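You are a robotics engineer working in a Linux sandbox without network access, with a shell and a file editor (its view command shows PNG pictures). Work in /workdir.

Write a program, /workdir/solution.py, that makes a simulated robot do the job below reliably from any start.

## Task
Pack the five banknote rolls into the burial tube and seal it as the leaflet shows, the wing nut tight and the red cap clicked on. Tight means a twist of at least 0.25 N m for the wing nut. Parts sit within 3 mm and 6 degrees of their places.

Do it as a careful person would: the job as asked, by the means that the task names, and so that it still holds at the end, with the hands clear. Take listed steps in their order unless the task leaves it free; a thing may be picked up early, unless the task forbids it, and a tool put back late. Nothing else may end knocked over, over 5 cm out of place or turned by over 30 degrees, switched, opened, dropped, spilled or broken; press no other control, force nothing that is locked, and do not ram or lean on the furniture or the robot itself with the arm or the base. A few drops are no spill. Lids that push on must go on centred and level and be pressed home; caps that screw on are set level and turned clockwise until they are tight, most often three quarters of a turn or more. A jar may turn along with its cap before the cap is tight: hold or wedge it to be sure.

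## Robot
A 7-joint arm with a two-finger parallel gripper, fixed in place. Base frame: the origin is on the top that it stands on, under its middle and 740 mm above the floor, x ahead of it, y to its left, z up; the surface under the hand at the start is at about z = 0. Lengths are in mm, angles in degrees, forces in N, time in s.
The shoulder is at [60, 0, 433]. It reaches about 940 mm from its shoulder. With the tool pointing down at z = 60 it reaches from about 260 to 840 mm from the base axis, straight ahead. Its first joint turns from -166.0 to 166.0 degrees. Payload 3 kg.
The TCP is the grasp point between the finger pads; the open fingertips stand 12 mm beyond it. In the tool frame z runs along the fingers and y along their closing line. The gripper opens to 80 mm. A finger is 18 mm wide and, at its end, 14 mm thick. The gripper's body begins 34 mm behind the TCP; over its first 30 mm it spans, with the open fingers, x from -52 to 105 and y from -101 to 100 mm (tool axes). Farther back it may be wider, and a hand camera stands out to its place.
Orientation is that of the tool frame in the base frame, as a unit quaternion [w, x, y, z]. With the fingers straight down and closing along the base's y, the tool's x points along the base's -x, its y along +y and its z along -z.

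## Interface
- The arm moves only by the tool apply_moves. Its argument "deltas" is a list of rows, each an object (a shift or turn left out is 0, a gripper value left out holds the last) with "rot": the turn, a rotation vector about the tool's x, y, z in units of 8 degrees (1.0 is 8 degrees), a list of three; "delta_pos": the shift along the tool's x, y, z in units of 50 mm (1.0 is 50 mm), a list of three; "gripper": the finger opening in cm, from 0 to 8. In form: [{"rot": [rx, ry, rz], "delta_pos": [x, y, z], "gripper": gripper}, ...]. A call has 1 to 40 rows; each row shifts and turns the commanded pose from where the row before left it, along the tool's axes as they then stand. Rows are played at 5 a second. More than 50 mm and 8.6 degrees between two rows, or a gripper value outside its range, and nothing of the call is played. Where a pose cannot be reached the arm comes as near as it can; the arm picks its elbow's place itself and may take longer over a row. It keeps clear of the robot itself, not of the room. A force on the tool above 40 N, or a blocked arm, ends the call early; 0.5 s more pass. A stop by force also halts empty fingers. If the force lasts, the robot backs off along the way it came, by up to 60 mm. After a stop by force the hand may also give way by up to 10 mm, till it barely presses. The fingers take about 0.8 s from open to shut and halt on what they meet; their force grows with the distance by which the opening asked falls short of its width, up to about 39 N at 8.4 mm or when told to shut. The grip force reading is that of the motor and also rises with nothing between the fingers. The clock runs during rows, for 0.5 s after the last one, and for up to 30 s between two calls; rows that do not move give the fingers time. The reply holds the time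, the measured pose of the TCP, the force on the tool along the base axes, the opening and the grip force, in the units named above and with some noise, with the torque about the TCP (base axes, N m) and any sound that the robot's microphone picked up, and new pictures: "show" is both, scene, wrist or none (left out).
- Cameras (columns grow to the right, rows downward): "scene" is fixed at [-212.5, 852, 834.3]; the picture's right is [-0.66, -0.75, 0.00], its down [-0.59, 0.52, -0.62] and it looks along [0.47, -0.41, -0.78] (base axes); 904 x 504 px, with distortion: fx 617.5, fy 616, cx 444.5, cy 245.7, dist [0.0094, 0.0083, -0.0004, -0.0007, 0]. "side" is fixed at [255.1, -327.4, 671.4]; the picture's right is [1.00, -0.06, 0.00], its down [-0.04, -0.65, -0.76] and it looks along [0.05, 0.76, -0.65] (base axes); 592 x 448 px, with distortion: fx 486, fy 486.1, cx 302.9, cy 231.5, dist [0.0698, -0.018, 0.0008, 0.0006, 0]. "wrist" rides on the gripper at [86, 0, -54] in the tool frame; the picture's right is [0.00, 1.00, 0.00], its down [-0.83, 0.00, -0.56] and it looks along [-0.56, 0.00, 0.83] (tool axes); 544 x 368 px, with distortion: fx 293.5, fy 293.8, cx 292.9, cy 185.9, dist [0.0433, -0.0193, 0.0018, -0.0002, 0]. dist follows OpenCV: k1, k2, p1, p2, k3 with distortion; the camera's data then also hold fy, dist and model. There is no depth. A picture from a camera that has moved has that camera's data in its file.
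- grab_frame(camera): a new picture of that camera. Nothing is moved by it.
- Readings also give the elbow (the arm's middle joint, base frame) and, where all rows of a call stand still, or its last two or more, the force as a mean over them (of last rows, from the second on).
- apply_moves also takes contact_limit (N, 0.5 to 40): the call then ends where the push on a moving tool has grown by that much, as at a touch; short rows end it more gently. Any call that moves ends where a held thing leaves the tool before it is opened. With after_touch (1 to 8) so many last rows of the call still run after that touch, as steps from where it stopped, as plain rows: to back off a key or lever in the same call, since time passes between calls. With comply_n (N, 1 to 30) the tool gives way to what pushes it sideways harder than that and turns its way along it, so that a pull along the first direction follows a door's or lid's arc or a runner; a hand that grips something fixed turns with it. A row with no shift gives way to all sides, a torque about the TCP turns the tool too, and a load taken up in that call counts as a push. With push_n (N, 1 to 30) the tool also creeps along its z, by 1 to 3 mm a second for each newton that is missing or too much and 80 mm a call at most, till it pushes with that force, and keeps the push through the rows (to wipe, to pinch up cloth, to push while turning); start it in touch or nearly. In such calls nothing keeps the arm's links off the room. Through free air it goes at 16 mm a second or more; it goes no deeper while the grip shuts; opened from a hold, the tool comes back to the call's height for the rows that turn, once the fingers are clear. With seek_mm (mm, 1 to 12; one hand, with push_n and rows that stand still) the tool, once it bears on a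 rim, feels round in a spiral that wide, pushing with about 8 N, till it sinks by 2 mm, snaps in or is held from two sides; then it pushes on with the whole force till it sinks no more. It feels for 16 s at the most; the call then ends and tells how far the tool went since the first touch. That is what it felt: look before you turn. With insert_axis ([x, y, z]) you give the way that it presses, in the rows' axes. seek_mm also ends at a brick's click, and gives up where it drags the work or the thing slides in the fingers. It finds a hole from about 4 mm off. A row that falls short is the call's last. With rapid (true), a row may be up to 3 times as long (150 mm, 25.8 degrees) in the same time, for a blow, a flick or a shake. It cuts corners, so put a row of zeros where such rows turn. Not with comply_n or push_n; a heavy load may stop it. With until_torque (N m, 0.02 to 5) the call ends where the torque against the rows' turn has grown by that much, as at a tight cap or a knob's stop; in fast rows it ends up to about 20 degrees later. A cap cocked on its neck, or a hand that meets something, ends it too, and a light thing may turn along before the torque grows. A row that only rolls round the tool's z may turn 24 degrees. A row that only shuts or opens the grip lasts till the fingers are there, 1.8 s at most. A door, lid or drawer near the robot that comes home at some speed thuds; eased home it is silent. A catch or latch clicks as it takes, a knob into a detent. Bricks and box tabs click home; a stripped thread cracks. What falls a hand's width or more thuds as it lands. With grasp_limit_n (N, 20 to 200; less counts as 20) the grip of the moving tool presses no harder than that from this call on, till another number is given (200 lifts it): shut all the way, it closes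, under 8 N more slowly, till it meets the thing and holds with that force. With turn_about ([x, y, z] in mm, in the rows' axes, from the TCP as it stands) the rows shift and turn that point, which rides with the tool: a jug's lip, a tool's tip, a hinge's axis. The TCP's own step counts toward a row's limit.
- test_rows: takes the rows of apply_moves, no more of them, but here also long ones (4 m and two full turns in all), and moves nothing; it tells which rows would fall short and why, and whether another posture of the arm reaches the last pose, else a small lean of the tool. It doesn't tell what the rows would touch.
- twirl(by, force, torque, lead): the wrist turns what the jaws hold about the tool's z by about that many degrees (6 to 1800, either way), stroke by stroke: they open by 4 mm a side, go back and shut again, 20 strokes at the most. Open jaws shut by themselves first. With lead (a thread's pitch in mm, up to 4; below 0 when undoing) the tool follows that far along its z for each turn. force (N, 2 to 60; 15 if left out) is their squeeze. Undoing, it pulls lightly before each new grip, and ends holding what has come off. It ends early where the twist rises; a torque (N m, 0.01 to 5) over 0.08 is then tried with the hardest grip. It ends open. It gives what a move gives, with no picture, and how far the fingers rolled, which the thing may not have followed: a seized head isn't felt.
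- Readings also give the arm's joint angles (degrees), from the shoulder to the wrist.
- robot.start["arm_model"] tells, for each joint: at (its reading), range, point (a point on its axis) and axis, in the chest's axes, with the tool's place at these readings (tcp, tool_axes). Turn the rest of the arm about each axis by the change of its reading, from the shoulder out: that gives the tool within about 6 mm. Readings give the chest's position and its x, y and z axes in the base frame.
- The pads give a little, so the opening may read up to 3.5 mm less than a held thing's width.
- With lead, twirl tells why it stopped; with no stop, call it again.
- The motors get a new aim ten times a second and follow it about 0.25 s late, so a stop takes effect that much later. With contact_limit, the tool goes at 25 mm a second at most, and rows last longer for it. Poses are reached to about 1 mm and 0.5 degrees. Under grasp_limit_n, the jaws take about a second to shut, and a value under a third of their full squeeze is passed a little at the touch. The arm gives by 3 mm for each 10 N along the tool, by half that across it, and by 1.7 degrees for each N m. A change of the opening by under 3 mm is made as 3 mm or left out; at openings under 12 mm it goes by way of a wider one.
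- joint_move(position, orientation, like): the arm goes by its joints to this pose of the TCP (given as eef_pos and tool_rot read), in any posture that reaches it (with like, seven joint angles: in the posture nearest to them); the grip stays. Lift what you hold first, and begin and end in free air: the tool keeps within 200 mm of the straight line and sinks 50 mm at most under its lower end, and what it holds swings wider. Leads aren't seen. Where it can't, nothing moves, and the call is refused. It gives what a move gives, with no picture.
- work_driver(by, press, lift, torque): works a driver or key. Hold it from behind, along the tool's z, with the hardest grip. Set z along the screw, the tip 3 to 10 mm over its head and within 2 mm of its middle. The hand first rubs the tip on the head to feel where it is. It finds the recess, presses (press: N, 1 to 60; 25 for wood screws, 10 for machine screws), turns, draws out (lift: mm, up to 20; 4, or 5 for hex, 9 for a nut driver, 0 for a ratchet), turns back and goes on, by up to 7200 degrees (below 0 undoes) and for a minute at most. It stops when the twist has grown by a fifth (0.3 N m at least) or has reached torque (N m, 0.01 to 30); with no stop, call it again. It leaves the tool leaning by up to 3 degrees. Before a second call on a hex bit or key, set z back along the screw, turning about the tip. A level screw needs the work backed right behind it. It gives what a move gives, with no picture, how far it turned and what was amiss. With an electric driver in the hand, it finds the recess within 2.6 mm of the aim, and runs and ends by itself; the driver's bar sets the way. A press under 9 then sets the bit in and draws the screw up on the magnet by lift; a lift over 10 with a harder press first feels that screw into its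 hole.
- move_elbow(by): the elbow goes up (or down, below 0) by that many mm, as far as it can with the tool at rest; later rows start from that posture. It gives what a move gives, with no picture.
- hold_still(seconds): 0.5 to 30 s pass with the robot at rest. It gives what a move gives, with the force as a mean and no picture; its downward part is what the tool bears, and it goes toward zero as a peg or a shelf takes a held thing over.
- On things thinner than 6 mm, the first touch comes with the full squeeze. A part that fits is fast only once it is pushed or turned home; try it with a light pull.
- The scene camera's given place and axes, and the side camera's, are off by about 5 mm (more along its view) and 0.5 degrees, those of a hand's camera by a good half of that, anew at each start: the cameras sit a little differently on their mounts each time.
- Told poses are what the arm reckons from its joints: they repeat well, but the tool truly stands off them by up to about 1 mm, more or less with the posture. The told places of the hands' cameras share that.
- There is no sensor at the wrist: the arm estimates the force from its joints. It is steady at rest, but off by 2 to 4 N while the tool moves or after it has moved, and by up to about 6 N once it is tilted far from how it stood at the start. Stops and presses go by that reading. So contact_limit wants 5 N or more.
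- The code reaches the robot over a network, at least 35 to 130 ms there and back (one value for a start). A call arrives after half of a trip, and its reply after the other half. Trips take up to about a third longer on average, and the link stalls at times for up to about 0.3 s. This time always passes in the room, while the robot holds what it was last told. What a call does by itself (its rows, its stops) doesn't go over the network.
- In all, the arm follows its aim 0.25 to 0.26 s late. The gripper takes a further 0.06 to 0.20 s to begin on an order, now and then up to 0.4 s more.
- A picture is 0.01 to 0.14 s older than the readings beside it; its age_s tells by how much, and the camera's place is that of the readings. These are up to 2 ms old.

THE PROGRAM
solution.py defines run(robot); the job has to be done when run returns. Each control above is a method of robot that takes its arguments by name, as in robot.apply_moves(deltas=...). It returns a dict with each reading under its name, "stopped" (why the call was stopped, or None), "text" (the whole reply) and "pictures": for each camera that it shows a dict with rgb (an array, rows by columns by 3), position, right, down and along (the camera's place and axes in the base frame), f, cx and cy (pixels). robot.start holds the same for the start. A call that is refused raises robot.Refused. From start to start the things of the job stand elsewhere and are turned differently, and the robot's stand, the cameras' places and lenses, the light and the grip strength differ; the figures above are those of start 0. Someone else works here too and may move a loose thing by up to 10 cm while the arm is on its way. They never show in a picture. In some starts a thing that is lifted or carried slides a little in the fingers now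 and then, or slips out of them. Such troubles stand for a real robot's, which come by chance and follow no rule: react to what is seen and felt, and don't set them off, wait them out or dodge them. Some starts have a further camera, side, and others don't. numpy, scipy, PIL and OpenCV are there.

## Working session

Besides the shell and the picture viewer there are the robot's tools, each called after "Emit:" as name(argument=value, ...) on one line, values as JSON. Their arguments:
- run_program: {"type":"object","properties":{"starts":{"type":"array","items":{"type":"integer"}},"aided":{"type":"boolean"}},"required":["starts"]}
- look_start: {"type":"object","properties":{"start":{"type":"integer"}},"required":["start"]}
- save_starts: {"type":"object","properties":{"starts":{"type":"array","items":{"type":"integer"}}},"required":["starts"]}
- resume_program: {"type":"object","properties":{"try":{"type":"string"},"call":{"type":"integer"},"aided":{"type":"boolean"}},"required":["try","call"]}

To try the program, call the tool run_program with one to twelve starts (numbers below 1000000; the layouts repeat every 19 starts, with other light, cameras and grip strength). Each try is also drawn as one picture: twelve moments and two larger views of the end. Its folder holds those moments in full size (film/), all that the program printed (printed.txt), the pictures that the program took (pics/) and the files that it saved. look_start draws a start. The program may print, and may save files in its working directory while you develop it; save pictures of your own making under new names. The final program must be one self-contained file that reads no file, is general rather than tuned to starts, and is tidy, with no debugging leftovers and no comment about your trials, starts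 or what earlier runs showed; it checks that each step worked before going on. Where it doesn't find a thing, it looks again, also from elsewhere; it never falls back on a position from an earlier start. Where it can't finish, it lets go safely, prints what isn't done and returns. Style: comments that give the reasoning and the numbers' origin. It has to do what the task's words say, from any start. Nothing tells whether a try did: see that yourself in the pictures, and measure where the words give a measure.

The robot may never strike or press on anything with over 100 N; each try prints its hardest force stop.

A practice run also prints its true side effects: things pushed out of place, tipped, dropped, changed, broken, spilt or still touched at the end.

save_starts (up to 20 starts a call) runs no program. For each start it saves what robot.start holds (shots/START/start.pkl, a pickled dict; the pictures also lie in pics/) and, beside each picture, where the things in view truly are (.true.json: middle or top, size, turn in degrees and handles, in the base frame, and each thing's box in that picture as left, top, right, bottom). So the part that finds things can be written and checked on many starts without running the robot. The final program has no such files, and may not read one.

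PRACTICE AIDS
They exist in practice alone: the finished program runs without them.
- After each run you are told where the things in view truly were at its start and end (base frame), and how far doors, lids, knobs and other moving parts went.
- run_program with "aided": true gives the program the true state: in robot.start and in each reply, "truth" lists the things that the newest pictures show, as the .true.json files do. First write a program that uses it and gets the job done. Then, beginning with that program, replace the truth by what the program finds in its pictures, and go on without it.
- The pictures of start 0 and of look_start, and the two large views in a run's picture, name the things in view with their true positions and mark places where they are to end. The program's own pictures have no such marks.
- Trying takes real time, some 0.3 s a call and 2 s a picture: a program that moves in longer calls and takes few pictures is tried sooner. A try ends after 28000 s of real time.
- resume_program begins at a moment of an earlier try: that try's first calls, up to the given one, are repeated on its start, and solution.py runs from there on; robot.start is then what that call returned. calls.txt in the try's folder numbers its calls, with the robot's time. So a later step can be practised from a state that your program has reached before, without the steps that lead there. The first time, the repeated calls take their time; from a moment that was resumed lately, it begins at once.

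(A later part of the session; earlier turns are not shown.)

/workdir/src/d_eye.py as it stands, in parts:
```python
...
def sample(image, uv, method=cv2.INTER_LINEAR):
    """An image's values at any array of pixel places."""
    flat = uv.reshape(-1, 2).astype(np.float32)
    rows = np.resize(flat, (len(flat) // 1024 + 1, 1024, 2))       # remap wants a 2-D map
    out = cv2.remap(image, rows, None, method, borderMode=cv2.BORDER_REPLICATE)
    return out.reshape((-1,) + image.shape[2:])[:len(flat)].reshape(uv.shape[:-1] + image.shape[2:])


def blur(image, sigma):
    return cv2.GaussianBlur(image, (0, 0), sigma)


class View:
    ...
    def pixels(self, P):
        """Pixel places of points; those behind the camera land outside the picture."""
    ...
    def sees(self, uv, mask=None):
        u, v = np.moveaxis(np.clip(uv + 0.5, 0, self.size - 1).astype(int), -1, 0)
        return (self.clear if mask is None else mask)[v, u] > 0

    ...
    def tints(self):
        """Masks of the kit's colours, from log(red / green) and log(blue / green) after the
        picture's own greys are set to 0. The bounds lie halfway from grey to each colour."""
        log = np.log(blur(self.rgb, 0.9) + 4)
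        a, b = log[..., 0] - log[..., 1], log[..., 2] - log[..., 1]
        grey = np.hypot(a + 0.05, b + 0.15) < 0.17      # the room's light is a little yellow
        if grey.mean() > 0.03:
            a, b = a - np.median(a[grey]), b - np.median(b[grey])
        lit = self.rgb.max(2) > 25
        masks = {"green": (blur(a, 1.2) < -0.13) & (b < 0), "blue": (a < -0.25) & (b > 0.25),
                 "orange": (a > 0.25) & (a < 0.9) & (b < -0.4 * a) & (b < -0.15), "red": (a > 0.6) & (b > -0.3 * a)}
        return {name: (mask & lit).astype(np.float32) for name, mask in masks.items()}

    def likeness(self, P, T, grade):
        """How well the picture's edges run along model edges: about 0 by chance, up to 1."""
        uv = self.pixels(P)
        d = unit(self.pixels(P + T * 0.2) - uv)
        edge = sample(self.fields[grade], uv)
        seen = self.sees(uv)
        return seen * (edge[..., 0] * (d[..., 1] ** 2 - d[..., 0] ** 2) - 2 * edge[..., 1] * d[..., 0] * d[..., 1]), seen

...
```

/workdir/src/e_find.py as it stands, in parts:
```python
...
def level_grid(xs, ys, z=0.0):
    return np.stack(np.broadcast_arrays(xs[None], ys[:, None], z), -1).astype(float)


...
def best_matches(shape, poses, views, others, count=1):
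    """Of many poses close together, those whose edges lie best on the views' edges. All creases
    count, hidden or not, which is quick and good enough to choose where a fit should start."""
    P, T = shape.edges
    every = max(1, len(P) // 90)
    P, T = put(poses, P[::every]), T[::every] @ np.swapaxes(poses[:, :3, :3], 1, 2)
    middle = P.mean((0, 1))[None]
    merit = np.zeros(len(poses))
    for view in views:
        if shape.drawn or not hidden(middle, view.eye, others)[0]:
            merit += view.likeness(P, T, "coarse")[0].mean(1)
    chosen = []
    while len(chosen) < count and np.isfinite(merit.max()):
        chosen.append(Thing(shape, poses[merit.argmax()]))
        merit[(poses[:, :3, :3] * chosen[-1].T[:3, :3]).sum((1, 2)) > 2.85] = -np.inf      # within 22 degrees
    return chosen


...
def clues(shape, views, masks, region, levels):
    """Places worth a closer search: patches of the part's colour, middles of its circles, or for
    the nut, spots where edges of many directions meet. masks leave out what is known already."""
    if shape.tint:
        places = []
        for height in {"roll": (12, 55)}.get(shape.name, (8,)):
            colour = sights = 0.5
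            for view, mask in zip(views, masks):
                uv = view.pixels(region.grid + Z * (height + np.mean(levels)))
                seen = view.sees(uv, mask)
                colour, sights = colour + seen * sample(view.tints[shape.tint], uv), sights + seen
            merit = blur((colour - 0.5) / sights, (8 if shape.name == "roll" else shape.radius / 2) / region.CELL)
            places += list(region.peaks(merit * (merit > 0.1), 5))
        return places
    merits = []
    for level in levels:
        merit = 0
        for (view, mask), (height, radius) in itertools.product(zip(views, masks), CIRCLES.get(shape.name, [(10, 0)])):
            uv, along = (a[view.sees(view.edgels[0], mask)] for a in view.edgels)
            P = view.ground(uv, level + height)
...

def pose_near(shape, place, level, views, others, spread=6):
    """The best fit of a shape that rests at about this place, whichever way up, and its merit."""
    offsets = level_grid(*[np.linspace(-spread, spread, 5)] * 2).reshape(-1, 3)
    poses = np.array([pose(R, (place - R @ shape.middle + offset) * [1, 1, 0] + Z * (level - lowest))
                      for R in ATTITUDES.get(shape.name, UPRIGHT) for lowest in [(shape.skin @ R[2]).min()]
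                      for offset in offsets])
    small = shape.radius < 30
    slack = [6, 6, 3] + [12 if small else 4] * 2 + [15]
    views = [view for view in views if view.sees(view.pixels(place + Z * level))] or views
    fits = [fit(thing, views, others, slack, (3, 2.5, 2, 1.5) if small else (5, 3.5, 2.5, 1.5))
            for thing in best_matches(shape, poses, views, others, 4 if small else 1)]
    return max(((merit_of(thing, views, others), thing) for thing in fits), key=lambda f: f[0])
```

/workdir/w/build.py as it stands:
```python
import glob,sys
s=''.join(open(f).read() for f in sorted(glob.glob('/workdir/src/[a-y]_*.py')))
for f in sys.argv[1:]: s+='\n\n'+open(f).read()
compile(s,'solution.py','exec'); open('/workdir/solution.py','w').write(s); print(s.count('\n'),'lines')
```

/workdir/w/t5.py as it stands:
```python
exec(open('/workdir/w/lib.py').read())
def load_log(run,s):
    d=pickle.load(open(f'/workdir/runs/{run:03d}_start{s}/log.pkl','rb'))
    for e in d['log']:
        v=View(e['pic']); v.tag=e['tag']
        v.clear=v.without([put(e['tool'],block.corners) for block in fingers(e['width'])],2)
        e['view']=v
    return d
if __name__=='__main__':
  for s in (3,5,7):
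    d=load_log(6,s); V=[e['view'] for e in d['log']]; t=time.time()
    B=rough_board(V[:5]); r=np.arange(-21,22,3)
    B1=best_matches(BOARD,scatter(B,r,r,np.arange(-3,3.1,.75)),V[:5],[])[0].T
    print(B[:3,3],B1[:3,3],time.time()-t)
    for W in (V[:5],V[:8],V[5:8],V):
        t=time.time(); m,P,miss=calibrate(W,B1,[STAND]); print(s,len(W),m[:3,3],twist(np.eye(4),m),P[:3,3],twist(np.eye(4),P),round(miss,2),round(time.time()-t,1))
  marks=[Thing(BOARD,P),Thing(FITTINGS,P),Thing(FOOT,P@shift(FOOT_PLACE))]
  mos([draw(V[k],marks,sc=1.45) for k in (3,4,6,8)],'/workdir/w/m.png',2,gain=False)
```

```bash
cd /workdir; cat > w/t7.py <<'E'
exec(open('/workdir/w/t5.py').read().split("if __name__")[0])
ims=[]
for s,ks in ((3,(0,4,8)),(5,(0,8,9)),(7,(4,3,9))):
    d=load_log(6,s)
    for k in ks:
        v=d['log'][k]['view']; im=v.rgb[:,:,::-1].astype(np.uint8).copy()
        for n,c in dict(blue=(255,0,0),orange=(0,200,255),red=(255,0,255)).items(): im[v.tints[n]>0]=c
        ims.append(im)
        log=np.log(blur(v.rgb,.9)+4); a,b=log[...,0]-log[...,1],log[...,2]-log[...,1]; g=np.hypot(a+.05,b+.15)<.17; a=a-np.median(a[g]); b=b-np.median(b[g])
        for t in d['truth']:
            if t['name'].split()[-1] in('roll','cap'):
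                uv=v.pixels(np.array(t['centre'],float)+np.array([[0,0,5]]))
                if v.sees(uv)[0]: print(s,k,t['name'][-4:],t['tilt'],sample(blur(np.dstack([a,b]),1.5),uv)[0],end=';')
        print()
mos(ims,'/workdir/w/m.png',3,gain=False)
E
python3 w/t7.py
```

```text
3 0 roll 90 [ 0.33 -0.32];3 0 roll 0 [ 0.42 -0.28];3 0 roll 0 [ 0.42 -0.3 ];3 0 roll 0 [ 0.36 -0.31];3 0 roll 0 [ 0.42 -0.29];
3 4  cap 90 [ 1.01 -0.14];
3 8 roll 90 [ 0.31 -0.4 ];
5 0 roll 0 [ 0.37 -0.18];5 0 roll 90 [ 0.42 -0.3 ];5 0 roll 90 [ 0.34 -0.22];5 0 roll 0 [ 0.44 -0.3 ];5 0 roll 0 [ 0.42 -0.23];
5 8 roll 0 [ 0.33 -0.24];5 8 roll 90 [ 0.43 -0.23];5 8 roll 90 [ 0.32 -0.35];5 8 roll 0 [ 0.43 -0.23];
5 9 roll 0 [ 0.42 -0.24];5 9 roll 90 [ 0.31 -0.29];5 9 roll 0 [ 0.32 -0.28];
7 4 roll 0 [ 0.43 -0.33];7 4 roll 0 [ 0.42 -0.32];7 4 roll 0 [ 0.43 -0.28];7 4 roll 90 [ 0.28 -0.17];7 4 roll 90 [ 0.33 -0.29];
7 3 roll 0 [ 0.35 -0.23];7 3 roll 0 [ 0.38 -0.23];7 3 roll 0 [ 0.42 -0.27];7 3 roll 90 [ 0.3  -0.31];7 3 roll 90 [ 0.34 -0.31];
7 9 roll 0 [ 0.41 -0.29];7 9 roll 90 [ 0.28 -0.12];7 9 roll 90 [ 0.35 -0.4 ];
```

View /workdir/w/m.png

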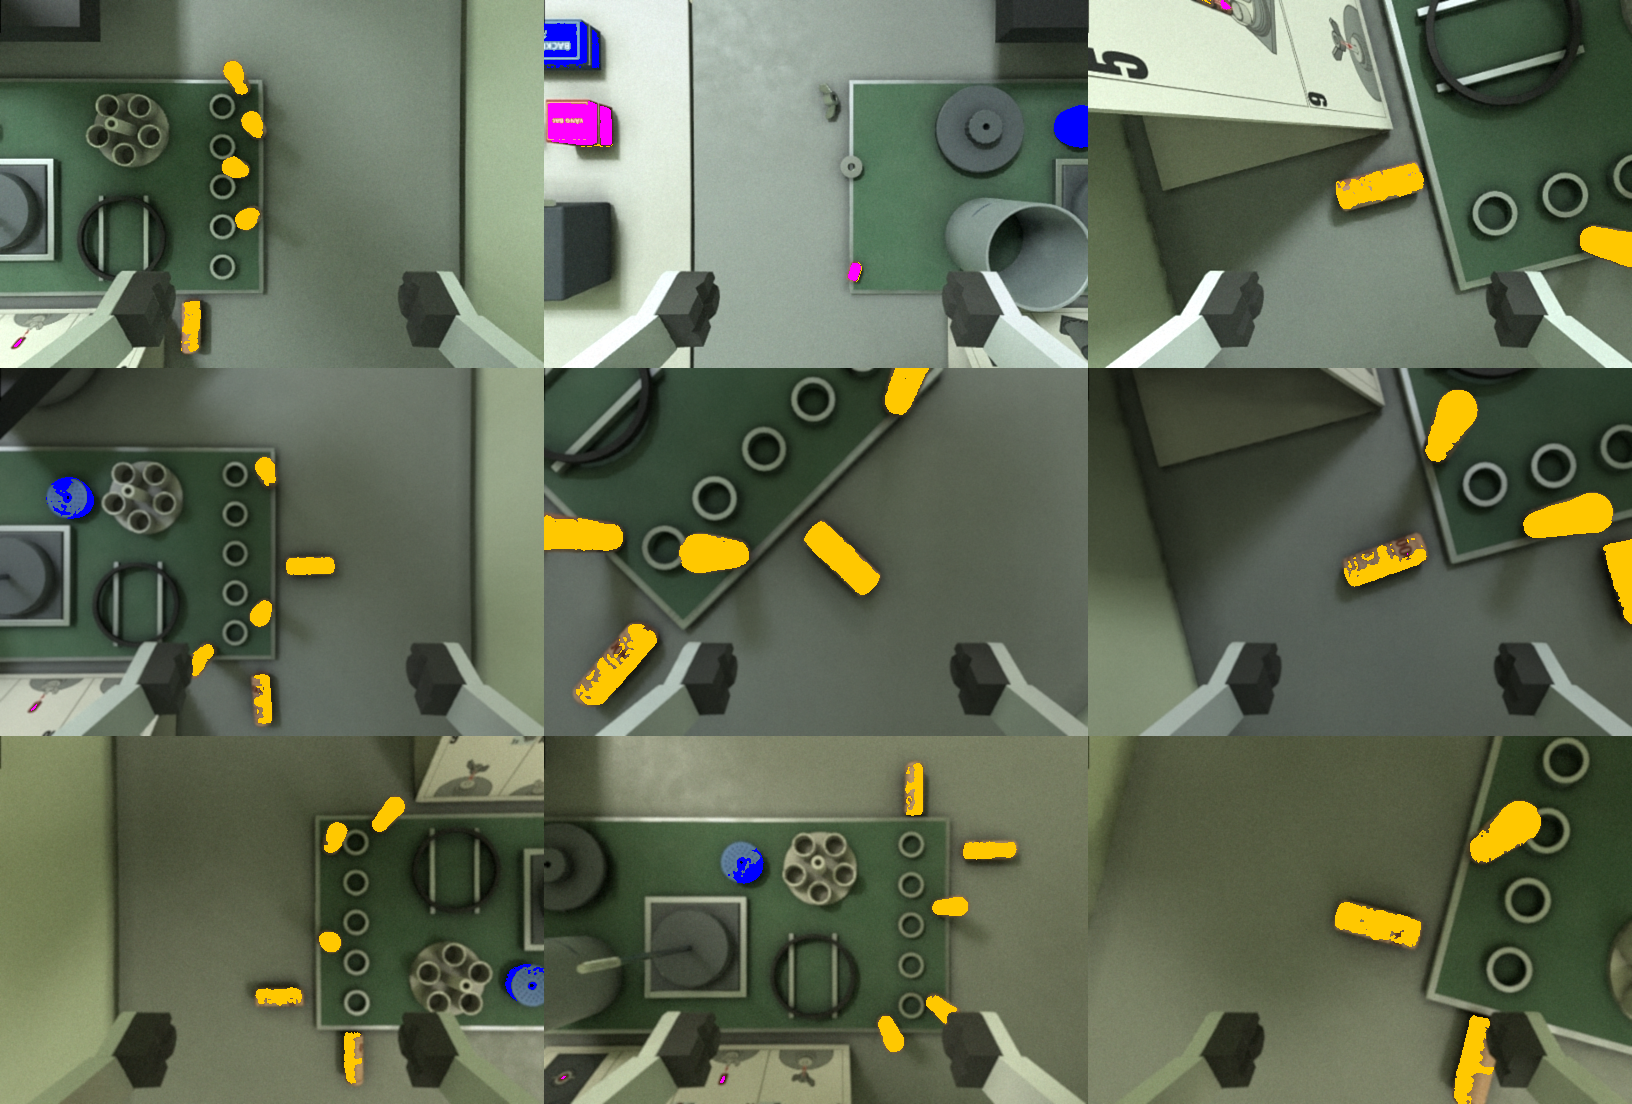

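```bash
cd /workdir; python3 - <<'E'
s=open('src/d_eye.py').read()
a=s.index('        masks = {"green"'); b=s.index('        return {name: (mask')
s=s[:a]+'''        red = (a > 0.5) & (b > -0.35 * a)
        masks = {"green": (blur(a, 1.2) < -0.13) & (b < 0), "blue": (a < -0.1) & (b > 0.18),
                 "orange": (a > 0.16) & (b < 0.03) & ~red, "red": red}
'''+s[b:]
open('src/d_eye.py','w').write(s)
s=open('src/e_find.py').read()
s=s.replace('''            merit += view.likeness(P, T, "coarse")[0].mean(1)
''','''            merit += view.likeness(P, T, "coarse")[0].mean(1)
            if shape.tint:
                uv = view.pixels(0.75 * P + 0.25 * P.mean(1, keepdims=True))
                merit += 0.5 * (sample(view.tints[shape.tint], uv) * view.sees(uv)).mean(1)
''')
s=s.replace('''        for height in {"roll": (12, 55)}.get(shape.name, (8,)):''','''        for height, spread in ((12, 14), (55, 8)) if shape.name == "roll" else ((8, shape.radius / 2),):''')
s=s.replace("(8 if shape.name == \"roll\" else shape.radius / 2) / region.CELL)","spread / region.CELL)")
s=s.replace('''def pose_near(shape, place, level, views, others, spread=6):''','''def pose_near(shape, place, level, views, others):''')
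s=s.replace('''    offsets = level_grid(*[np.linspace(-spread, spread, 5)] * 2).reshape(-1, 3)
''','''    spread = {"roll": 12, "nut": 9}.get(shape.name, 6)
    offsets = level_grid(*[np.arange(-spread, spread + 1, 3)] * 2).reshape(-1, 3)
''')
s=s.replace("4 if small else 1)]","4 if shape.radius < 40 else 1)]")
open('src/e_find.py','w').write(s)
E
python3 w/t6.py 6 3 5 7 | grep -v "^pipe\|^lid\|^carr\|^ring"; python3 w/build.py w/d1.py
```

```text
== 3
puck    0.63 next 0.00 d[ 0.   0.  -0.1] tilt 2/0 yaw -0,12/-41 0.2+0.1s
roll    0.53 next 0.51 d[-0.1 -0.  -1. ] tilt 0/0 yaw 0,-77/-90 0.2+1.9s
roll    0.51 next 0.48 d[ 0.   0.4 -1.6] tilt 1/0 yaw -0,-102/-147 0.2+1.7s
roll    0.48 next 0.46 d[-0.1 -0.  -1. ] tilt 0/0 yaw 0,-62/44 0.2+1.3s
roll    0.46 next 0.46 d[-0.  -0.  -1.2] tilt 0/0 yaw -0,-117/57 0.2+1.0s
roll    0.46 next 0.01 d[-1.  -0.1 -0.6] tilt 90/90 yaw 90,180/90 0.2+0.6s
roll none
cap     0.14 next 0.00 d[ 6.   2.2 -1.8] tilt 98/90 yaw -166,-76/170 0.1+0.1s
washer  0.51 next 0.16 d[-0.   0.  -0.3] tilt 2/0 yaw -1,20/-118 0.1+1.1s
nut     0.26 next 0.19 d[0.2 0.3 0.3] tilt 124/126 yaw -168,-79/13 0.2+4.5s
== 5
puck    0.57 next 0.00 d[ 2.2 -0.1 -1.7] tilt 1/0 yaw 0,-62/-139 0.1+0.1s
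roll    0.57 next 0.54 d[ 2.2 -0.  -2.3] tilt 91/90 yaw 136,-134/136 0.2+1.6s
roll    0.54 next 0.50 d[ 3.  -0.1 -2.4] tilt 1/0 yaw 0,-151/-118 0.2+1.5s
roll    0.50 next 0.47 d[ 2.6  0.4 -2.2] tilt 0/0 yaw -0,25/-39 0.2+1.1s
roll    0.47 next 0.44 d[ 2.3 -0.  -1.3] tilt 1/0 yaw -0,-167/40 0.2+0.8s
roll    0.44 next 0.32 d[ 2.7  1.  -1.6] tilt 88/90 yaw 49,139/-131 0.2+0.3s
roll none
cap     0.48 next 0.00 d[ 3.  -1.2 -3.2] tilt 91/90 yaw 120,-150/-154 0.1+0.2s
washer  0.46 next 0.22 d[ 1.  -2.2  0.6] tilt 10/18 yaw -138,-79/60 0.1+1.1s
nut     0.29 next 0.22 d[ 2.7 -1.1 -1.4] tilt 1/0 yaw 125,23/125 0.2+4.3s
== 7
puck    0.63 next 0.00 d[-0.   0.6 -0.2] tilt 2/0 yaw 0,-2/-40 0.1+0.1s
roll    0.50 next 0.49 d[-0.4  1.1 -0.7] tilt 2/0 yaw -0,-83/123 0.2+1.8s
roll    0.49 next 0.48 d[ 0.3  0.9 -1.1] tilt 1/0 yaw -0,-106/170 0.2+1.7s
roll    0.48 next 0.47 d[-0.3  0.4  0. ] tilt 1/0 yaw -0,-154/-3 0.2+1.3s
roll    0.47 next 0.44 d[1.3 0.9 0. ] tilt 89/90 yaw 89,179/-91 0.2+0.9s
roll    0.44 next 0.00 d[ 0.3  0.4 -1. ] tilt 90/90 yaw 0,90/0 0.2+0.3s
roll none
cap     0.40 next 0.00 d[ 0.7  0.5 -2.1] tilt 90/90 yaw 153,-117/-101 0.1+0.2s
washer  0.39 next 0.16 d[ 0.2  0.4 -0.2] tilt 28/30 yaw -180,-88/30 0.2+1.3s
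nut     0.20 next 0.17 d[-276.2  671.8    0.6] tilt 24/31 yaw 84,-51/-110 0.2+4.3s
1095 lines
```

Emit:
run_program(starts=[3,4,1,16,17,6], aided=true)

```text
start 3: the program ran to its end; ended at 57 s after 38 calls; force stops 0; side effects: none; picture: runs/007_start3/film.png
truly, at the start (base frame, mm): seal ring middle [388.0, 210.0, 17.0], turned -90.0 degrees; drying puck middle [236.0, 10.0, 15.0], turned -41.0 degrees; roll carrier middle [240.0, 220.0, 32.0], turned -90.0 degrees; orange banknote roll middle [509.0, 302.0, 12.0], turned 90.0 degrees; orange banknote roll middle [357.0, 386.0, 41.0], turned -147.0 degrees; orange banknote roll middle [294.0, 370.0, 41.0], turned -90.0 degrees; orange banknote roll middle [180.0, 371.0, 41.0], turned 57.0 degrees; orange banknote roll middle [240.0, 393.0, 41.0], turned 44.0 degrees; drain pipe middle [388.0, -110.0, 63.0], turned -90.0 degrees; tube lid middle [240.0, -125.0, 24.0], turned -90.0 degrees; sealing washer middle [290.0, -297.0, 13.0], turned -118.0 degrees; wing nut middle [197.0, -329.0, 8.0], turned 13.0 degrees; rod cap middle [433.0, -293.0, 16.0], turned 170.0 degrees; burial tube leaflet middle [583.0, 50.0, 133.0], turned -90.0 degrees; tube foot middle [348.0, 50.0, 101.0], turned -90.0 degrees; green parts board middle [318.0, 50.0, 8.0], turned -90.0 degrees
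truly, at the end (base frame, mm): seal ring middle [388.0, 210.0, 17.0], turned -90.0 degrees; drying puck middle [236.0, 10.0, 15.0], turned -41.0 degrees; roll carrier middle [240.0, 220.0, 32.0], turned -90.0 degrees; orange banknote roll middle [509.0, 302.0, 12.0], turned 90.0 degrees; orange banknote roll middle [357.0, 386.0, 41.0], turned -147.0 degrees; orange banknote roll middle [294.0, 370.0, 41.0], turned -90.0 degrees; orange banknote roll middle [180.0, 371.0, 41.0], turned 57.0 degrees; orange banknote roll middle [240.0, 393.0, 41.0], turned 44.0 degrees; drain pipe middle [388.0, -110.0, 63.0], turned -90.0 degrees; tube lid middle [240.0, -125.0, 24.0], turned -90.0 degrees; sealing washer middle [290.0, -297.0, 13.0], turned -118.0 degrees; wing nut middle [197.0, -329.0, 8.0], turned 13.0 degrees; rod cap middle [433.0, -293.0, 16.0], turned 170.0 degrees; burial tube leaflet middle [583.0, 50.0, 133.0], turned -90.0 degrees; tube foot middle [348.0, 50.0, 101.0], turned -90.0 degrees; address label middle [363.0, -692.0, 75.0], turned -90.0 degrees
survey 3.0 0.0 [45.3, 16.8, 2.7, 111.7, 24.4, 76.9, 37.2] [354.1, 439.6, 326.7]
survey 5.3 0.0 [36.0, -1.9, -3.9, 136.0, 17.7, 76.3, 23.2] [354.6, 249.8, 326.7]
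survey 7.6 0.0 [13.1, -12.8, -4.7, 147.6, 4.0, 78.8, 7.0] [354.3, 59.5, 326.7]
survey 9.9 0.0 [-13.2, -10.1, -4.8, 144.8, -10.9, 78.4, -12.2] [353.9, -130.4, 327.4]
survey 12.0 0.0 [-23.3, 4.5, -15.8, 128.5, -20.2, 75.4, -29.4] [354.5, -320.6, 326.6]
foot 15.1 0.1 [2.5, -18.1, 2.5, 165.4, 23.3, 49.6, 32.0] [343.4, 61.7, 260.4]
foot 17.2 0.0 [10.2, -14.3, -0.1, 160.7, 4.5, 55.2, 6.7] [342.9, 59.9, 260.3]
foot 19.9 0.0 [18.8, -19.0, 0.3, 166.5, -24.4, 47.8, -37.1] [345.3, 57.1, 260.7]
orange banknote roll 24.7 0.2 [43.7, 43.8, -2.1, 95.5, -17.3, 70.9, -23.1] [519.9, 340.2, 150.4]
sealing washer 32.8 0.5 [-35.7, 20.0, -2.8, 140.7, -36.4, 47.3, -21.9] [328.0, -287.4, 149.8]
sealing washer 37.0 0.3 [-60.7, 14.4, -2.2, 154.6, -61.3, 4.5, -91.8] [290.3, -317.0, 154.1]
wing nut 41.3 0.3 [-47.6, 11.4, -6.5, 157.0, -81.0, 32.7, -21.3] [225.3, -301.4, 150.0]
wing nut 46.4 0.3 [-79.1, 16.6, -2.5, 155.4, -72.1, -4.4, -129.1] [207.4, -346.1, 149.4]
rod cap 51.3 0.3 [-26.4, 23.4, 0.2, 134.7, -58.5, 41.1, -34.4] [452.8, -259.3, 152.9]
rod cap 57.0 0.3 [-38.8, 21.8, -0.8, 143.3, -9.3, 5.0, -165.4] [447.0, -306.9, 156.9]

start 4: the program ran to its end; ended at 54 s after 37 calls; force stops 0; side effects: none; picture: runs/007_start4/film.png
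truly, at the start (base frame, mm): seal ring middle [388.0, 160.0, 17.0], turned -90.0 degrees; drying puck middle [226.0, -51.0, 15.0], turned 175.0 degrees; roll carrier middle [240.0, 170.0, 32.0], turned -90.0 degrees; orange banknote roll middle [286.0, 392.0, 12.0], turned -8.0 degrees; orange banknote roll middle [373.0, 295.0, 41.0], turned -90.0 degrees; orange banknote roll middle [318.0, 295.0, 41.0], turned -90.0 degrees; orange banknote roll middle [361.0, 349.0, 41.0], turned -147.0 degrees; orange banknote roll middle [377.0, 398.0, 12.0], turned 2.0 degrees; drain pipe middle [375.0, -185.0, 63.0], turned 9.0 degrees; tube lid middle [240.0, -175.0, 24.0], turned -90.0 degrees; sealing washer middle [387.0, -295.0, 13.0], turned -113.0 degrees; wing nut middle [495.0, -330.0, 9.0], turned 85.0 degrees; rod cap middle [209.0, -385.0, 7.0], turned -1.0 degrees; burial tube leaflet middle [583.0, 0.0, 133.0], turned -90.0 degrees; tube foot middle [348.0, 0.0, 101.0], turned -90.0 degrees; green parts board middle [318.0, 0.0, 8.0], turned -90.0 degrees
truly, at the end (base frame, mm): seal ring middle [388.0, 160.0, 17.0], turned -90.0 degrees; drying puck middle [226.0, -51.0, 15.0], turned 175.0 degrees; roll carrier middle [240.0, 170.0, 32.0], turned -90.0 degrees; orange banknote roll middle [286.0, 392.0, 12.0], turned -8.0 degrees; orange banknote roll middle [373.0, 295.0, 41.0], turned -90.0 degrees; orange banknote roll middle [318.0, 295.0, 41.0], turned -90.0 degrees; orange banknote roll middle [361.0, 349.0, 41.0], turned -147.0 degrees; orange banknote roll middle [377.0, 398.0, 12.0], turned 2.0 degrees; drain pipe middle [375.0, -185.0, 63.0], turned 9.0 degrees; tube lid middle [240.0, -175.0, 24.0], turned -90.0 degrees; sealing washer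 middle [387.0, -295.0, 13.0], turned -113.0 degrees; wing nut middle [495.0, -330.0, 9.0], turned 85.0 degrees; rod cap middle [209.0, -385.0, 7.0], turned -1.0 degrees; jewellery box middle [233.0, -707.0, 20.0], turned -90.0 degrees; green parts board middle [318.0, 0.0, 8.0], turned -90.0 degrees; tube foot middle [348.0, 0.0, 101.0], turned -90.0 degrees
survey 3.0 0.0 [39.3, 9.6, 4.2, 121.5, 22.6, 75.8, 32.6] [354.1, 375.3, 327.5]
survey 5.2 0.0 [20.3, -7.0, 4.7, 141.6, 14.4, 77.1, 17.4] [354.5, 185.4, 327.1]
survey 7.3 0.0 [-0.3, -13.6, -0.4, 148.3, -0.4, 79.0, -0.5] [354.9, -4.7, 326.7]
survey 9.7 0.0 [-24.3, -6.3, -1.8, 140.8, -14.7, 76.8, -18.7] [354.7, -194.9, 326.8]
survey 12.0 0.0 [-38.5, 10.7, -5.7, 120.1, -22.5, 75.8, -33.7] [354.6, -384.4, 327.2]
foot 15.1 0.1 [-9.0, -19.7, 0.8, 166.9, 23.3, 49.3, 33.8] [343.9, -2.2, 261.1]
foot 17.4 0.0 [-0.7, -15.0, 0.1, 161.3, -0.5, 55.8, -0.2] [343.0, -4.4, 260.7]
foot 19.8 0.0 [7.0, -19.6, -0.5, 166.9, -23.7, 48.8, -35.3] [345.2, -6.5, 260.9]
orange banknote roll 22.9 0.0 [55.0, 35.2, 1.6, 111.1, 6.1, 67.4, 7.7] [314.5, 419.9, 150.0]
orange banknote roll 25.5 0.0 [48.0, 43.3, 2.3, 95.9, 1.3, 74.8, 4.4] [405.3, 425.3, 149.8]
sealing washer 32.1 0.4 [-28.1, 25.6, -1.0, 130.5, -38.0, 50.1, -27.5] [421.8, -275.5, 149.8]
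sealing washer 36.8 0.3 [-47.8, 19.2, -0.5, 146.7, -39.0, 6.6, -114.5] [392.8, -313.5, 154.2]
wing nut 40.9 0.3 [-83.3, 39.3, 24.1, 135.7, -66.5, -17.1, -178.8] [455.2, -328.8, 149.8]
wing nut 48.9 0.4 [-39.3, 28.4, 2.9, 125.6, 15.4, 30.5, 54.6] [499.4, -310.3, 150.4]
rod cap 51.5 0.0 [-77.4, 28.3, 0.3, 124.4, 17.5, 59.3, 14.5] [198.4, -422.4, 149.8]
rod cap 54.0 0.0 [-70.4, 15.3, -0.3, 149.9, -16.0, 23.1, -25.4] [191.7, -375.2, 148.1]

start 1: the program ran to its end; ended at 68 s after 43 calls; force stops 0; side effects: none; picture: runs/007_start1/film.png
truly, at the start (base frame, mm): seal ring middle [352.0, -197.0, 17.0], turned -135.0 degrees; drying puck middle [168.0, -153.0, 15.0], turned 51.0 degrees; roll carrier middle [255.0, -85.0, 32.0], turned -135.0 degrees; orange banknote roll middle [493.0, -231.0, 12.0], turned -140.0 degrees; orange banknote roll middle [437.0, -91.0, 41.0], turned -135.0 degrees; orange banknote roll middle [568.0, -177.0, 12.0], turned -133.0 degrees; orange banknote roll middle [420.0, -16.0, 41.0], turned 52.0 degrees; drain pipe middle [96.0, -444.0, 63.0], turned -43.0 degrees; tube lid middle [11.0, -329.0, 24.0], turned -135.0 degrees; sealing washer middle [69.0, -563.0, 13.0], turned 126.0 degrees; wing nut middle [-23.0, -498.0, 19.0], turned 91.0 degrees; rod cap middle [-58.0, -566.0, 8.0], turned 1.0 degrees; burial tube leaflet middle [377.0, -447.0, 133.0], turned -135.0 degrees; tube foot middle [211.0, -281.0, 101.0], turned -135.0 degrees; green parts board middle [189.0, -260.0, 8.0], turned -135.0 degrees
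truly, at the end (base frame, mm): seal ring middle [352.0, -197.0, 17.0], turned -135.0 degrees; drying puck middle [168.0, -153.0, 15.0], turned 51.0 degrees; roll carrier middle [255.0, -85.0, 32.0], turned -135.0 degrees; orange banknote roll middle [493.0, -231.0, 12.0], turned -140.0 degrees; orange banknote roll middle [437.0, -91.0, 41.0], turned -135.0 degrees; orange banknote roll middle [568.0, -177.0, 12.0], turned -133.0 degrees; orange banknote roll middle [255.0, 81.0, 12.0], turned -131.0 degrees; orange banknote roll middle [420.0, -16.0, 41.0], turned 52.0 degrees; drain pipe middle [96.0, -444.0, 63.0], turned -43.0 degrees; tube lid middle [11.0, -329.0, 24.0], turned -135.0 degrees; sealing washer middle [69.0, -563.0, 13.0], turned 126.0 degrees; wing nut middle [-23.0, -498.0, 19.0], turned 91.0 degrees; rod cap middle [-58.0, -566.0, 8.0], turned 1.0 degrees; green parts board middle [189.0, -260.0, 8.0], turned -135.0 degrees; tube foot middle [211.0, -281.0, 101.0], turned -135.0 degrees
survey 3.0 0.0 [-89.6, 23.1, -3.5, 102.3, -23.6, 79.7, -38.8] [-46.0, -557.1, 326.6]
survey 5.4 0.0 [-79.7, 3.8, 1.4, 128.9, -18.3, 77.4, -24.6] [88.9, -423.1, 326.7]
survey 8.8 0.0 [-67.1, -8.0, 10.2, 142.3, -5.5, 78.8, -9.7] [223.4, -288.9, 327.3]
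survey 10.9 0.0 [-45.6, -7.5, 13.9, 141.7, 8.9, 79.1, 8.3] [358.1, -154.4, 326.8]
survey 12.9 0.0 [-33.6, 5.2, 23.5, 127.7, 17.0, 76.8, 27.2] [492.0, -19.5, 326.9]
foot 15.6 0.0 [-68.6, -15.3, 0.9, 163.4, 29.8, 44.6, 43.3] [218.2, -279.2, 261.0]
foot 18.4 0.0 [-60.7, -9.1, 2.0, 155.1, -5.5, 55.6, -9.7] [215.5, -280.5, 261.1]
foot 20.9 0.0 [-55.5, -17.5, 0.9, 166.6, -36.0, 38.9, -54.6] [215.6, -282.5, 260.9]
orange banknote roll 25.5 0.2 [-18.1, 33.9, 1.1, 114.6, -29.4, 59.9, -25.7] [528.2, -211.3, 149.6]
orange banknote roll 27.6 0.0 [-9.2, 41.6, -0.8, 99.8, -22.4, 67.5, -25.8] [602.9, -157.4, 149.8]
sealing washer 35.6 0.3 [-75.8, 31.5, -3.3, 121.2, -55.9, 39.8, -45.3] [108.2, -553.0, 149.9]
sealing washer 41.4 0.4 [-90.1, 30.6, 0.8, 125.9, -1.7, 13.8, -177.7] [69.4, -582.1, 154.5]
wing nut 47.3 0.4 [-85.5, 28.7, -1.7, 123.9, -43.9, 48.5, -36.3] [15.2, -509.0, 156.3]
wing nut 52.4 0.3 [-102.1, 23.9, 0.2, 137.2, -18.8, 10.0, -143.6] [-31.8, -514.9, 160.7]
rod cap 56.5 0.3 [-48.7, 42.9, -44.7, 139.5, -5.4, -13.8, -118.5] [-29.3, -538.1, 150.2]
rod cap 61.1 0.2 [-123.9, 35.2, 20.1, 121.9, -21.1, 17.1, -193.2] [-52.4, -584.5, 149.7]
orange banknote roll 68.4 0.4 [11.2, 9.8, 7.9, 158.6, 1.8, 45.5, 2.8] [294.0, 90.9, 150.4]

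start 16: the program ran to its end; ended at 63 s after 41 calls; force stops 0; side effects: none; picture: runs/007_start16/film.png
truly, at the start (base frame, mm): seal ring middle [388.0, 110.0, 17.0], turned -90.0 degrees; drying puck middle [218.0, 20.0, 15.0], turned -90.0 degrees; roll carrier middle [240.0, 120.0, 32.0], turned -90.0 degrees; orange banknote roll middle [461.0, 275.0, 41.0], turned 17.0 degrees; orange banknote roll middle [465.0, 229.0, 41.0], turned 133.0 degrees; orange banknote roll middle [331.0, 333.0, 12.0], turned 179.0 degrees; orange banknote roll middle [283.0, 338.0, 12.0], turned 178.0 degrees; orange banknote roll middle [206.0, 341.0, 12.0], turned 177.0 degrees; drain pipe middle [366.0, -183.0, 63.0], turned -90.0 degrees; tube lid middle [240.0, -225.0, 24.0], turned -90.0 degrees; sealing washer middle [197.0, -411.0, 9.0], turned 156.0 degrees; wing nut middle [223.0, -356.0, 19.0], turned 15.0 degrees; rod cap middle [435.0, -395.0, 16.0], turned 26.0 degrees; burial tube leaflet middle [583.0, -50.0, 133.0], turned -90.0 degrees; tube foot middle [348.0, -50.0, 101.0], turned -90.0 degrees; green parts board middle [318.0, -50.0, 8.0], turned -90.0 degrees
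truly, at the end (base frame, mm): seal ring middle [388.0, 110.0, 17.0], turned -90.0 degrees; drying puck middle [218.0, 20.0, 15.0], turned -90.0 degrees; roll carrier middle [240.0, 120.0, 32.0], turned -90.0 degrees; orange banknote roll middle [461.0, 275.0, 41.0], turned 17.0 degrees; orange banknote roll middle [465.0, 229.0, 41.0], turned 133.0 degrees; orange banknote roll middle [331.0, 333.0, 12.0], turned 179.0 degrees; orange banknote roll middle [283.0, 338.0, 12.0], turned 178.0 degrees; orange banknote roll middle [206.0, 341.0, 12.0], turned 177.0 degrees; drain pipe middle [366.0, -183.0, 63.0], turned -90.0 degrees; tube lid middle [240.0, -225.0, 24.0], turned -90.0 degrees; sealing washer middle [197.0, -411.0, 9.0], turned 156.0 degrees; wing nut middle [223.0, -356.0, 19.0], turned 15.0 degrees; rod cap middle [435.0, -395.0, 16.0], turned 26.0 degrees; burial tube leaflet middle [583.0, -50.0, 133.0], turned -90.0 degrees; address label middle [363.0, -792.0, 75.0], turned -90.0 degrees; tube foot middle [348.0, -50.0, 101.0], turned -90.0 degrees
survey 3.6 0.0 [-44.1, 16.2, -3.3, 112.5, -24.2, 77.0, -36.4] [355.0, -432.4, 326.8]
survey 5.9 0.0 [-34.7, -2.4, 3.5, 136.6, -17.3, 76.5, -22.7] [354.9, -242.3, 326.8]
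survey 8.2 0.0 [-14.3, -12.9, 6.8, 147.7, -3.0, 78.9, -6.4] [354.8, -52.2, 326.5]
survey 10.6 0.0 [13.3, -9.8, 5.6, 144.5, 11.6, 77.9, 13.0] [354.6, 137.6, 326.8]
survey 12.9 0.0 [23.3, 5.4, 16.4, 127.5, 20.2, 75.5, 29.8] [355.2, 328.2, 326.4]
foot 16.0 0.0 [-20.0, -19.4, 2.3, 166.9, 26.3, 48.0, 36.5] [345.1, -50.0, 260.6]
foot 18.7 0.0 [-13.5, -14.4, 5.0, 160.7, -2.6, 55.2, -7.1] [343.8, -52.5, 260.5]
foot 21.1 0.1 [-2.9, -20.2, 0.2, 167.8, -27.1, 46.3, -41.4] [345.5, -54.4, 261.3]
orange banknote roll 25.7 0.0 [50.7, 32.4, 2.4, 116.1, -5.8, 65.3, -2.8] [350.6, 367.3, 150.3]
orange banknote roll 27.5 0.0 [52.7, 29.9, 4.7, 121.1, -4.3, 63.1, 0.7] [303.0, 372.6, 149.9]
orange banknote roll 29.3 0.0 [59.7, 25.9, 5.2, 128.6, 0.5, 59.4, 4.8] [226.1, 374.9, 150.5]
sealing washer 37.9 0.7 [-45.2, 31.3, -17.2, 121.7, -10.3, 58.0, -24.6] [231.5, -431.3, 149.6]
sealing washer 42.1 0.3 [-59.7, 18.8, -14.9, 148.4, -26.4, 9.5, -92.6] [183.7, -425.2, 150.2]
wing nut 46.5 0.3 [-44.4, 15.6, -6.8, 147.8, -57.7, 38.2, -28.0] [257.7, -336.4, 156.1]
wing nut 52.4 0.4 [-58.9, 14.3, -7.2, 158.3, -5.1, -2.2, -165.6] [228.3, -374.9, 160.0]
rod cap 58.1 0.4 [-32.3, 31.8, -2.8, 119.3, -46.8, 46.5, -41.5] [462.8, -367.6, 153.0]
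rod cap 63.4 0.3 [-48.0, 28.3, 0.4, 129.6, -10.0, 12.6, -157.9] [445.1, -411.7, 157.5]

start 17: the program ran to its end; ended at 63 s after 38 calls; force stops 0; side effects: none; picture: runs/007_start17/film.png
truly, at the start (base frame, mm): seal ring middle [388.0, 210.0, 17.0], turned -90.0 degrees; drying puck middle [238.0, 55.0, 15.0], turned -80.0 degrees; roll carrier middle [240.0, 220.0, 32.0], turned -90.0 degrees; orange banknote roll middle [414.0, 458.0, 33.0], turned -127.0 degrees; orange banknote roll middle [512.0, 308.0, 12.0], turned -88.0 degrees; orange banknote roll middle [242.0, 387.0, 41.0], turned 23.0 degrees; orange banknote roll middle [263.0, 345.0, 41.0], turned -90.0 degrees; orange banknote roll middle [135.0, 436.0, 12.0], turned 43.0 degrees; drain pipe middle [394.0, -140.0, 63.0], turned -69.0 degrees; tube lid middle [240.0, -125.0, 24.0], turned -90.0 degrees; sealing washer middle [426.0, -304.0, 11.0], turned 13.0 degrees; wing nut middle [191.0, -290.0, 19.0], turned 140.0 degrees; rod cap middle [349.0, -289.0, 16.0], turned 123.0 degrees; tube foot middle [348.0, 50.0, 101.0], turned -90.0 degrees; green parts board middle [318.0, 50.0, 8.0], turned -90.0 degrees; burial tube leaflet middle [583.0, 50.0, 133.0], turned -90.0 degrees
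truly, at the end (base frame, mm): seal ring middle [388.0, 210.0, 17.0], turned -90.0 degrees; drying puck middle [238.0, 55.0, 15.0], turned -80.0 degrees; roll carrier middle [240.0, 220.0, 32.0], turned -90.0 degrees; orange banknote roll middle [414.0, 458.0, 33.0], turned -127.0 degrees; orange banknote roll middle [512.0, 308.0, 12.0], turned -88.0 degrees; orange banknote roll middle [242.0, 387.0, 41.0], turned 23.0 degrees; orange banknote roll middle [135.0, 436.0, 12.0], turned 43.0 degrees; drain pipe middle [384.0, -91.0, 63.0], turned -69.0 degrees; tube lid middle [240.0, -125.0, 24.0], turned -90.0 degrees; sealing washer middle [426.0, -304.0, 11.0], turned 13.0 degrees; wing nut middle [191.0, -290.0, 19.0], turned 140.0 degrees; rod cap middle [350.0, -288.0, 15.0], turned 65.0 degrees; tube foot middle [348.0, 50.0, 101.0], turned -90.0 degrees; green parts board middle [318.0, 50.0, 8.0], turned -90.0 degrees; address label middle [363.0, -692.0, 75.0], turned -90.0 degrees; jewellery box middle [233.0, -657.0, 20.0], turned -90.0 degrees
survey 3.4 0.0 [43.7, 17.8, 3.8, 110.2, 23.7, 77.6, 36.9] [362.5, 439.4, 326.8]
survey 6.3 0.0 [72.9, -1.1, -41.2, 134.7, 16.8, 76.5, 23.6] [362.7, 249.6, 326.7]
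survey 9.1 0.0 [31.9, -12.6, -23.3, 146.3, 0.7, 78.7, 10.0] [362.5, 59.9, 326.8]
survey 12.0 0.0 [-14.4, -9.0, -3.2, 143.7, -10.5, 78.0, -12.4] [362.4, -130.6, 326.6]
survey 15.5 0.0 [-24.4, 5.5, -14.1, 127.1, -19.7, 76.0, -29.3] [362.5, -320.7, 327.0]
foot 18.6 0.1 [2.7, -16.5, 2.1, 163.9, 22.6, 49.6, 32.5] [352.0, 61.2, 260.6]
foot 20.8 0.0 [10.1, -12.9, -0.3, 159.3, 4.3, 55.2, 6.9] [351.2, 59.8, 260.6]
foot 23.4 0.0 [19.2, -17.3, -0.7, 165.0, -25.0, 47.9, -37.0] [353.5, 56.9, 260.5]
orange banknote roll 28.2 0.2 [43.7, 44.7, -1.8, 93.7, -17.3, 71.9, -23.0] [522.6, 346.1, 150.2]
orange banknote roll 32.2 0.0 [76.7, 34.2, 2.3, 112.9, 1.1, 66.8, 3.2] [145.7, 474.2, 150.2]
sealing washer 40.6 0.4 [-8.5, 34.6, -21.0, 117.6, -13.3, 55.9, -33.7] [463.7, -294.3, 149.7]
sealing washer 45.3 0.3 [-22.5, 23.0, -17.3, 142.2, -8.5, 9.6, -119.8] [426.3, -323.4, 151.8]
wing nut 50.3 0.4 [-41.8, 11.4, -7.1, 154.7, -47.7, 40.8, -20.0] [229.1, -280.4, 155.7]
wing nut 53.4 0.0 [-81.3, 10.2, 0.3, 159.6, -87.8, 1.8, -83.2] [191.7, -309.1, 159.9]
rod cap 56.5 0.0 [-35.5, 16.3, 3.1, 147.4, -70.5, 37.4, -27.3] [369.2, -254.9, 152.7]
rod cap 62.8 0.3 [-46.0, 16.2, 0.7, 155.3, -0.7, -1.6, -179.8] [362.8, -302.8, 157.2]

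start 6: the program ran to its end; ended at 50 s after 32 calls; force stops 0; side effects: none; picture: runs/007_start6/film.png
truly, at the start (base frame, mm): seal ring middle [388.0, 210.0, 17.0], turned -90.0 degrees; drying puck middle [218.0, 120.0, 15.0], turned -90.0 degrees; roll carrier middle [240.0, 220.0, 32.0], turned -90.0 degrees; orange banknote roll middle [465.0, 385.0, 41.0], turned 9.0 degrees; orange banknote roll middle [373.0, 345.0, 41.0], turned -90.0 degrees; orange banknote roll middle [320.0, 382.0, 41.0], turned 22.0 degrees; orange banknote roll middle [262.0, 377.0, 41.0], turned 32.0 degrees; orange banknote roll middle [170.0, 345.0, 41.0], turned 18.0 degrees; drain pipe middle [388.0, -121.0, 63.0], turned -139.0 degrees; tube lid middle [240.0, -125.0, 24.0], turned -90.0 degrees; sealing washer middle [262.0, -305.0, 11.0], turned 112.0 degrees; wing nut middle [441.0, -285.0, 19.0], turned 178.0 degrees; rod cap middle [317.0, -297.0, 15.0], turned 17.0 degrees; tube foot middle [348.0, 50.0, 101.0], turned -90.0 degrees; green parts board middle [318.0, 50.0, 8.0], turned -90.0 degrees
truly, at the end (base frame, mm): seal ring middle [388.0, 210.0, 17.0], turned -90.0 degrees; drying puck middle [218.0, 120.0, 15.0], turned -90.0 degrees; roll carrier middle [240.0, 220.0, 32.0], turned -90.0 degrees; orange banknote roll middle [465.0, 385.0, 41.0], turned 9.0 degrees; orange banknote roll middle [373.0, 345.0, 41.0], turned -90.0 degrees; orange banknote roll middle [320.0, 382.0, 41.0], turned 22.0 degrees; orange banknote roll middle [262.0, 377.0, 41.0], turned 32.0 degrees; orange banknote roll middle [170.0, 345.0, 41.0], turned 18.0 degrees; drain pipe middle [388.0, -121.0, 63.0], turned -139.0 degrees; tube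 lid middle [240.0, -125.0, 24.0], turned -90.0 degrees; sealing washer middle [262.0, -305.0, 11.0], turned 112.0 degrees; wing nut middle [441.0, -285.0, 19.0], turned 178.0 degrees; rod cap middle [317.0, -297.0, 15.0], turned 17.0 degrees; tube foot middle [348.0, 50.0, 101.0], turned -90.0 degrees; green parts board middle [318.0, 50.0, 8.0], turned -90.0 degrees
survey 3.0 0.0 [47.3, 15.9, -0.2, 112.7, 24.8, 77.3, 36.2] [355.1, 430.8, 327.0]
survey 5.6 0.0 [26.5, -2.6, 4.8, 136.6, 17.3, 76.6, 22.4] [355.0, 241.3, 327.6]
survey 7.9 0.0 [8.3, -12.9, -1.1, 147.6, 3.9, 79.1, 5.2] [355.2, 51.0, 327.3]
survey 10.3 0.0 [-20.8, -9.6, 1.7, 144.3, -10.5, 77.8, -13.8] [355.4, -138.7, 327.4]
survey 13.9 0.0 [-30.4, 5.2, -9.3, 127.3, -20.6, 75.6, -29.7] [355.1, -329.1, 327.2]
foot 17.0 0.1 [-1.6, -18.2, 5.1, 165.2, 23.5, 50.5, 30.4] [344.0, 53.0, 260.8]
foot 19.2 0.0 [6.8, -14.3, 1.9, 160.6, 4.6, 55.5, 5.2] [343.8, 51.7, 261.4]
foot 21.8 0.0 [16.0, -19.3, 2.0, 166.8, -24.2, 47.6, -38.3] [345.9, 49.8, 261.1]
sealing washer 25.0 0.0 [-39.2, 16.0, -2.2, 148.3, -52.6, 41.1, -23.4] [296.9, -285.7, 149.8]
sealing washer 29.7 0.4 [-64.3, 15.3, -4.7, 154.9, -69.0, -0.3, -104.7] [267.8, -323.6, 152.5]
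wing nut 34.1 0.4 [-21.7, 20.7, -4.8, 139.2, -70.1, 33.9, -37.0] [451.9, -246.6, 156.1]
wing nut 40.4 0.4 [-40.7, 21.3, 3.6, 143.4, -1.4, 5.5, -186.2] [458.3, -293.8, 160.6]
rod cap 47.8 0.5 [-53.7, 26.9, -1.6, 126.1, 13.2, 60.2, 9.7] [326.9, -335.6, 152.6]
rod cap 50.4 0.0 [-49.5, 11.9, -1.9, 153.7, -20.5, 21.8, -31.9] [297.4, -297.7, 156.6]
```

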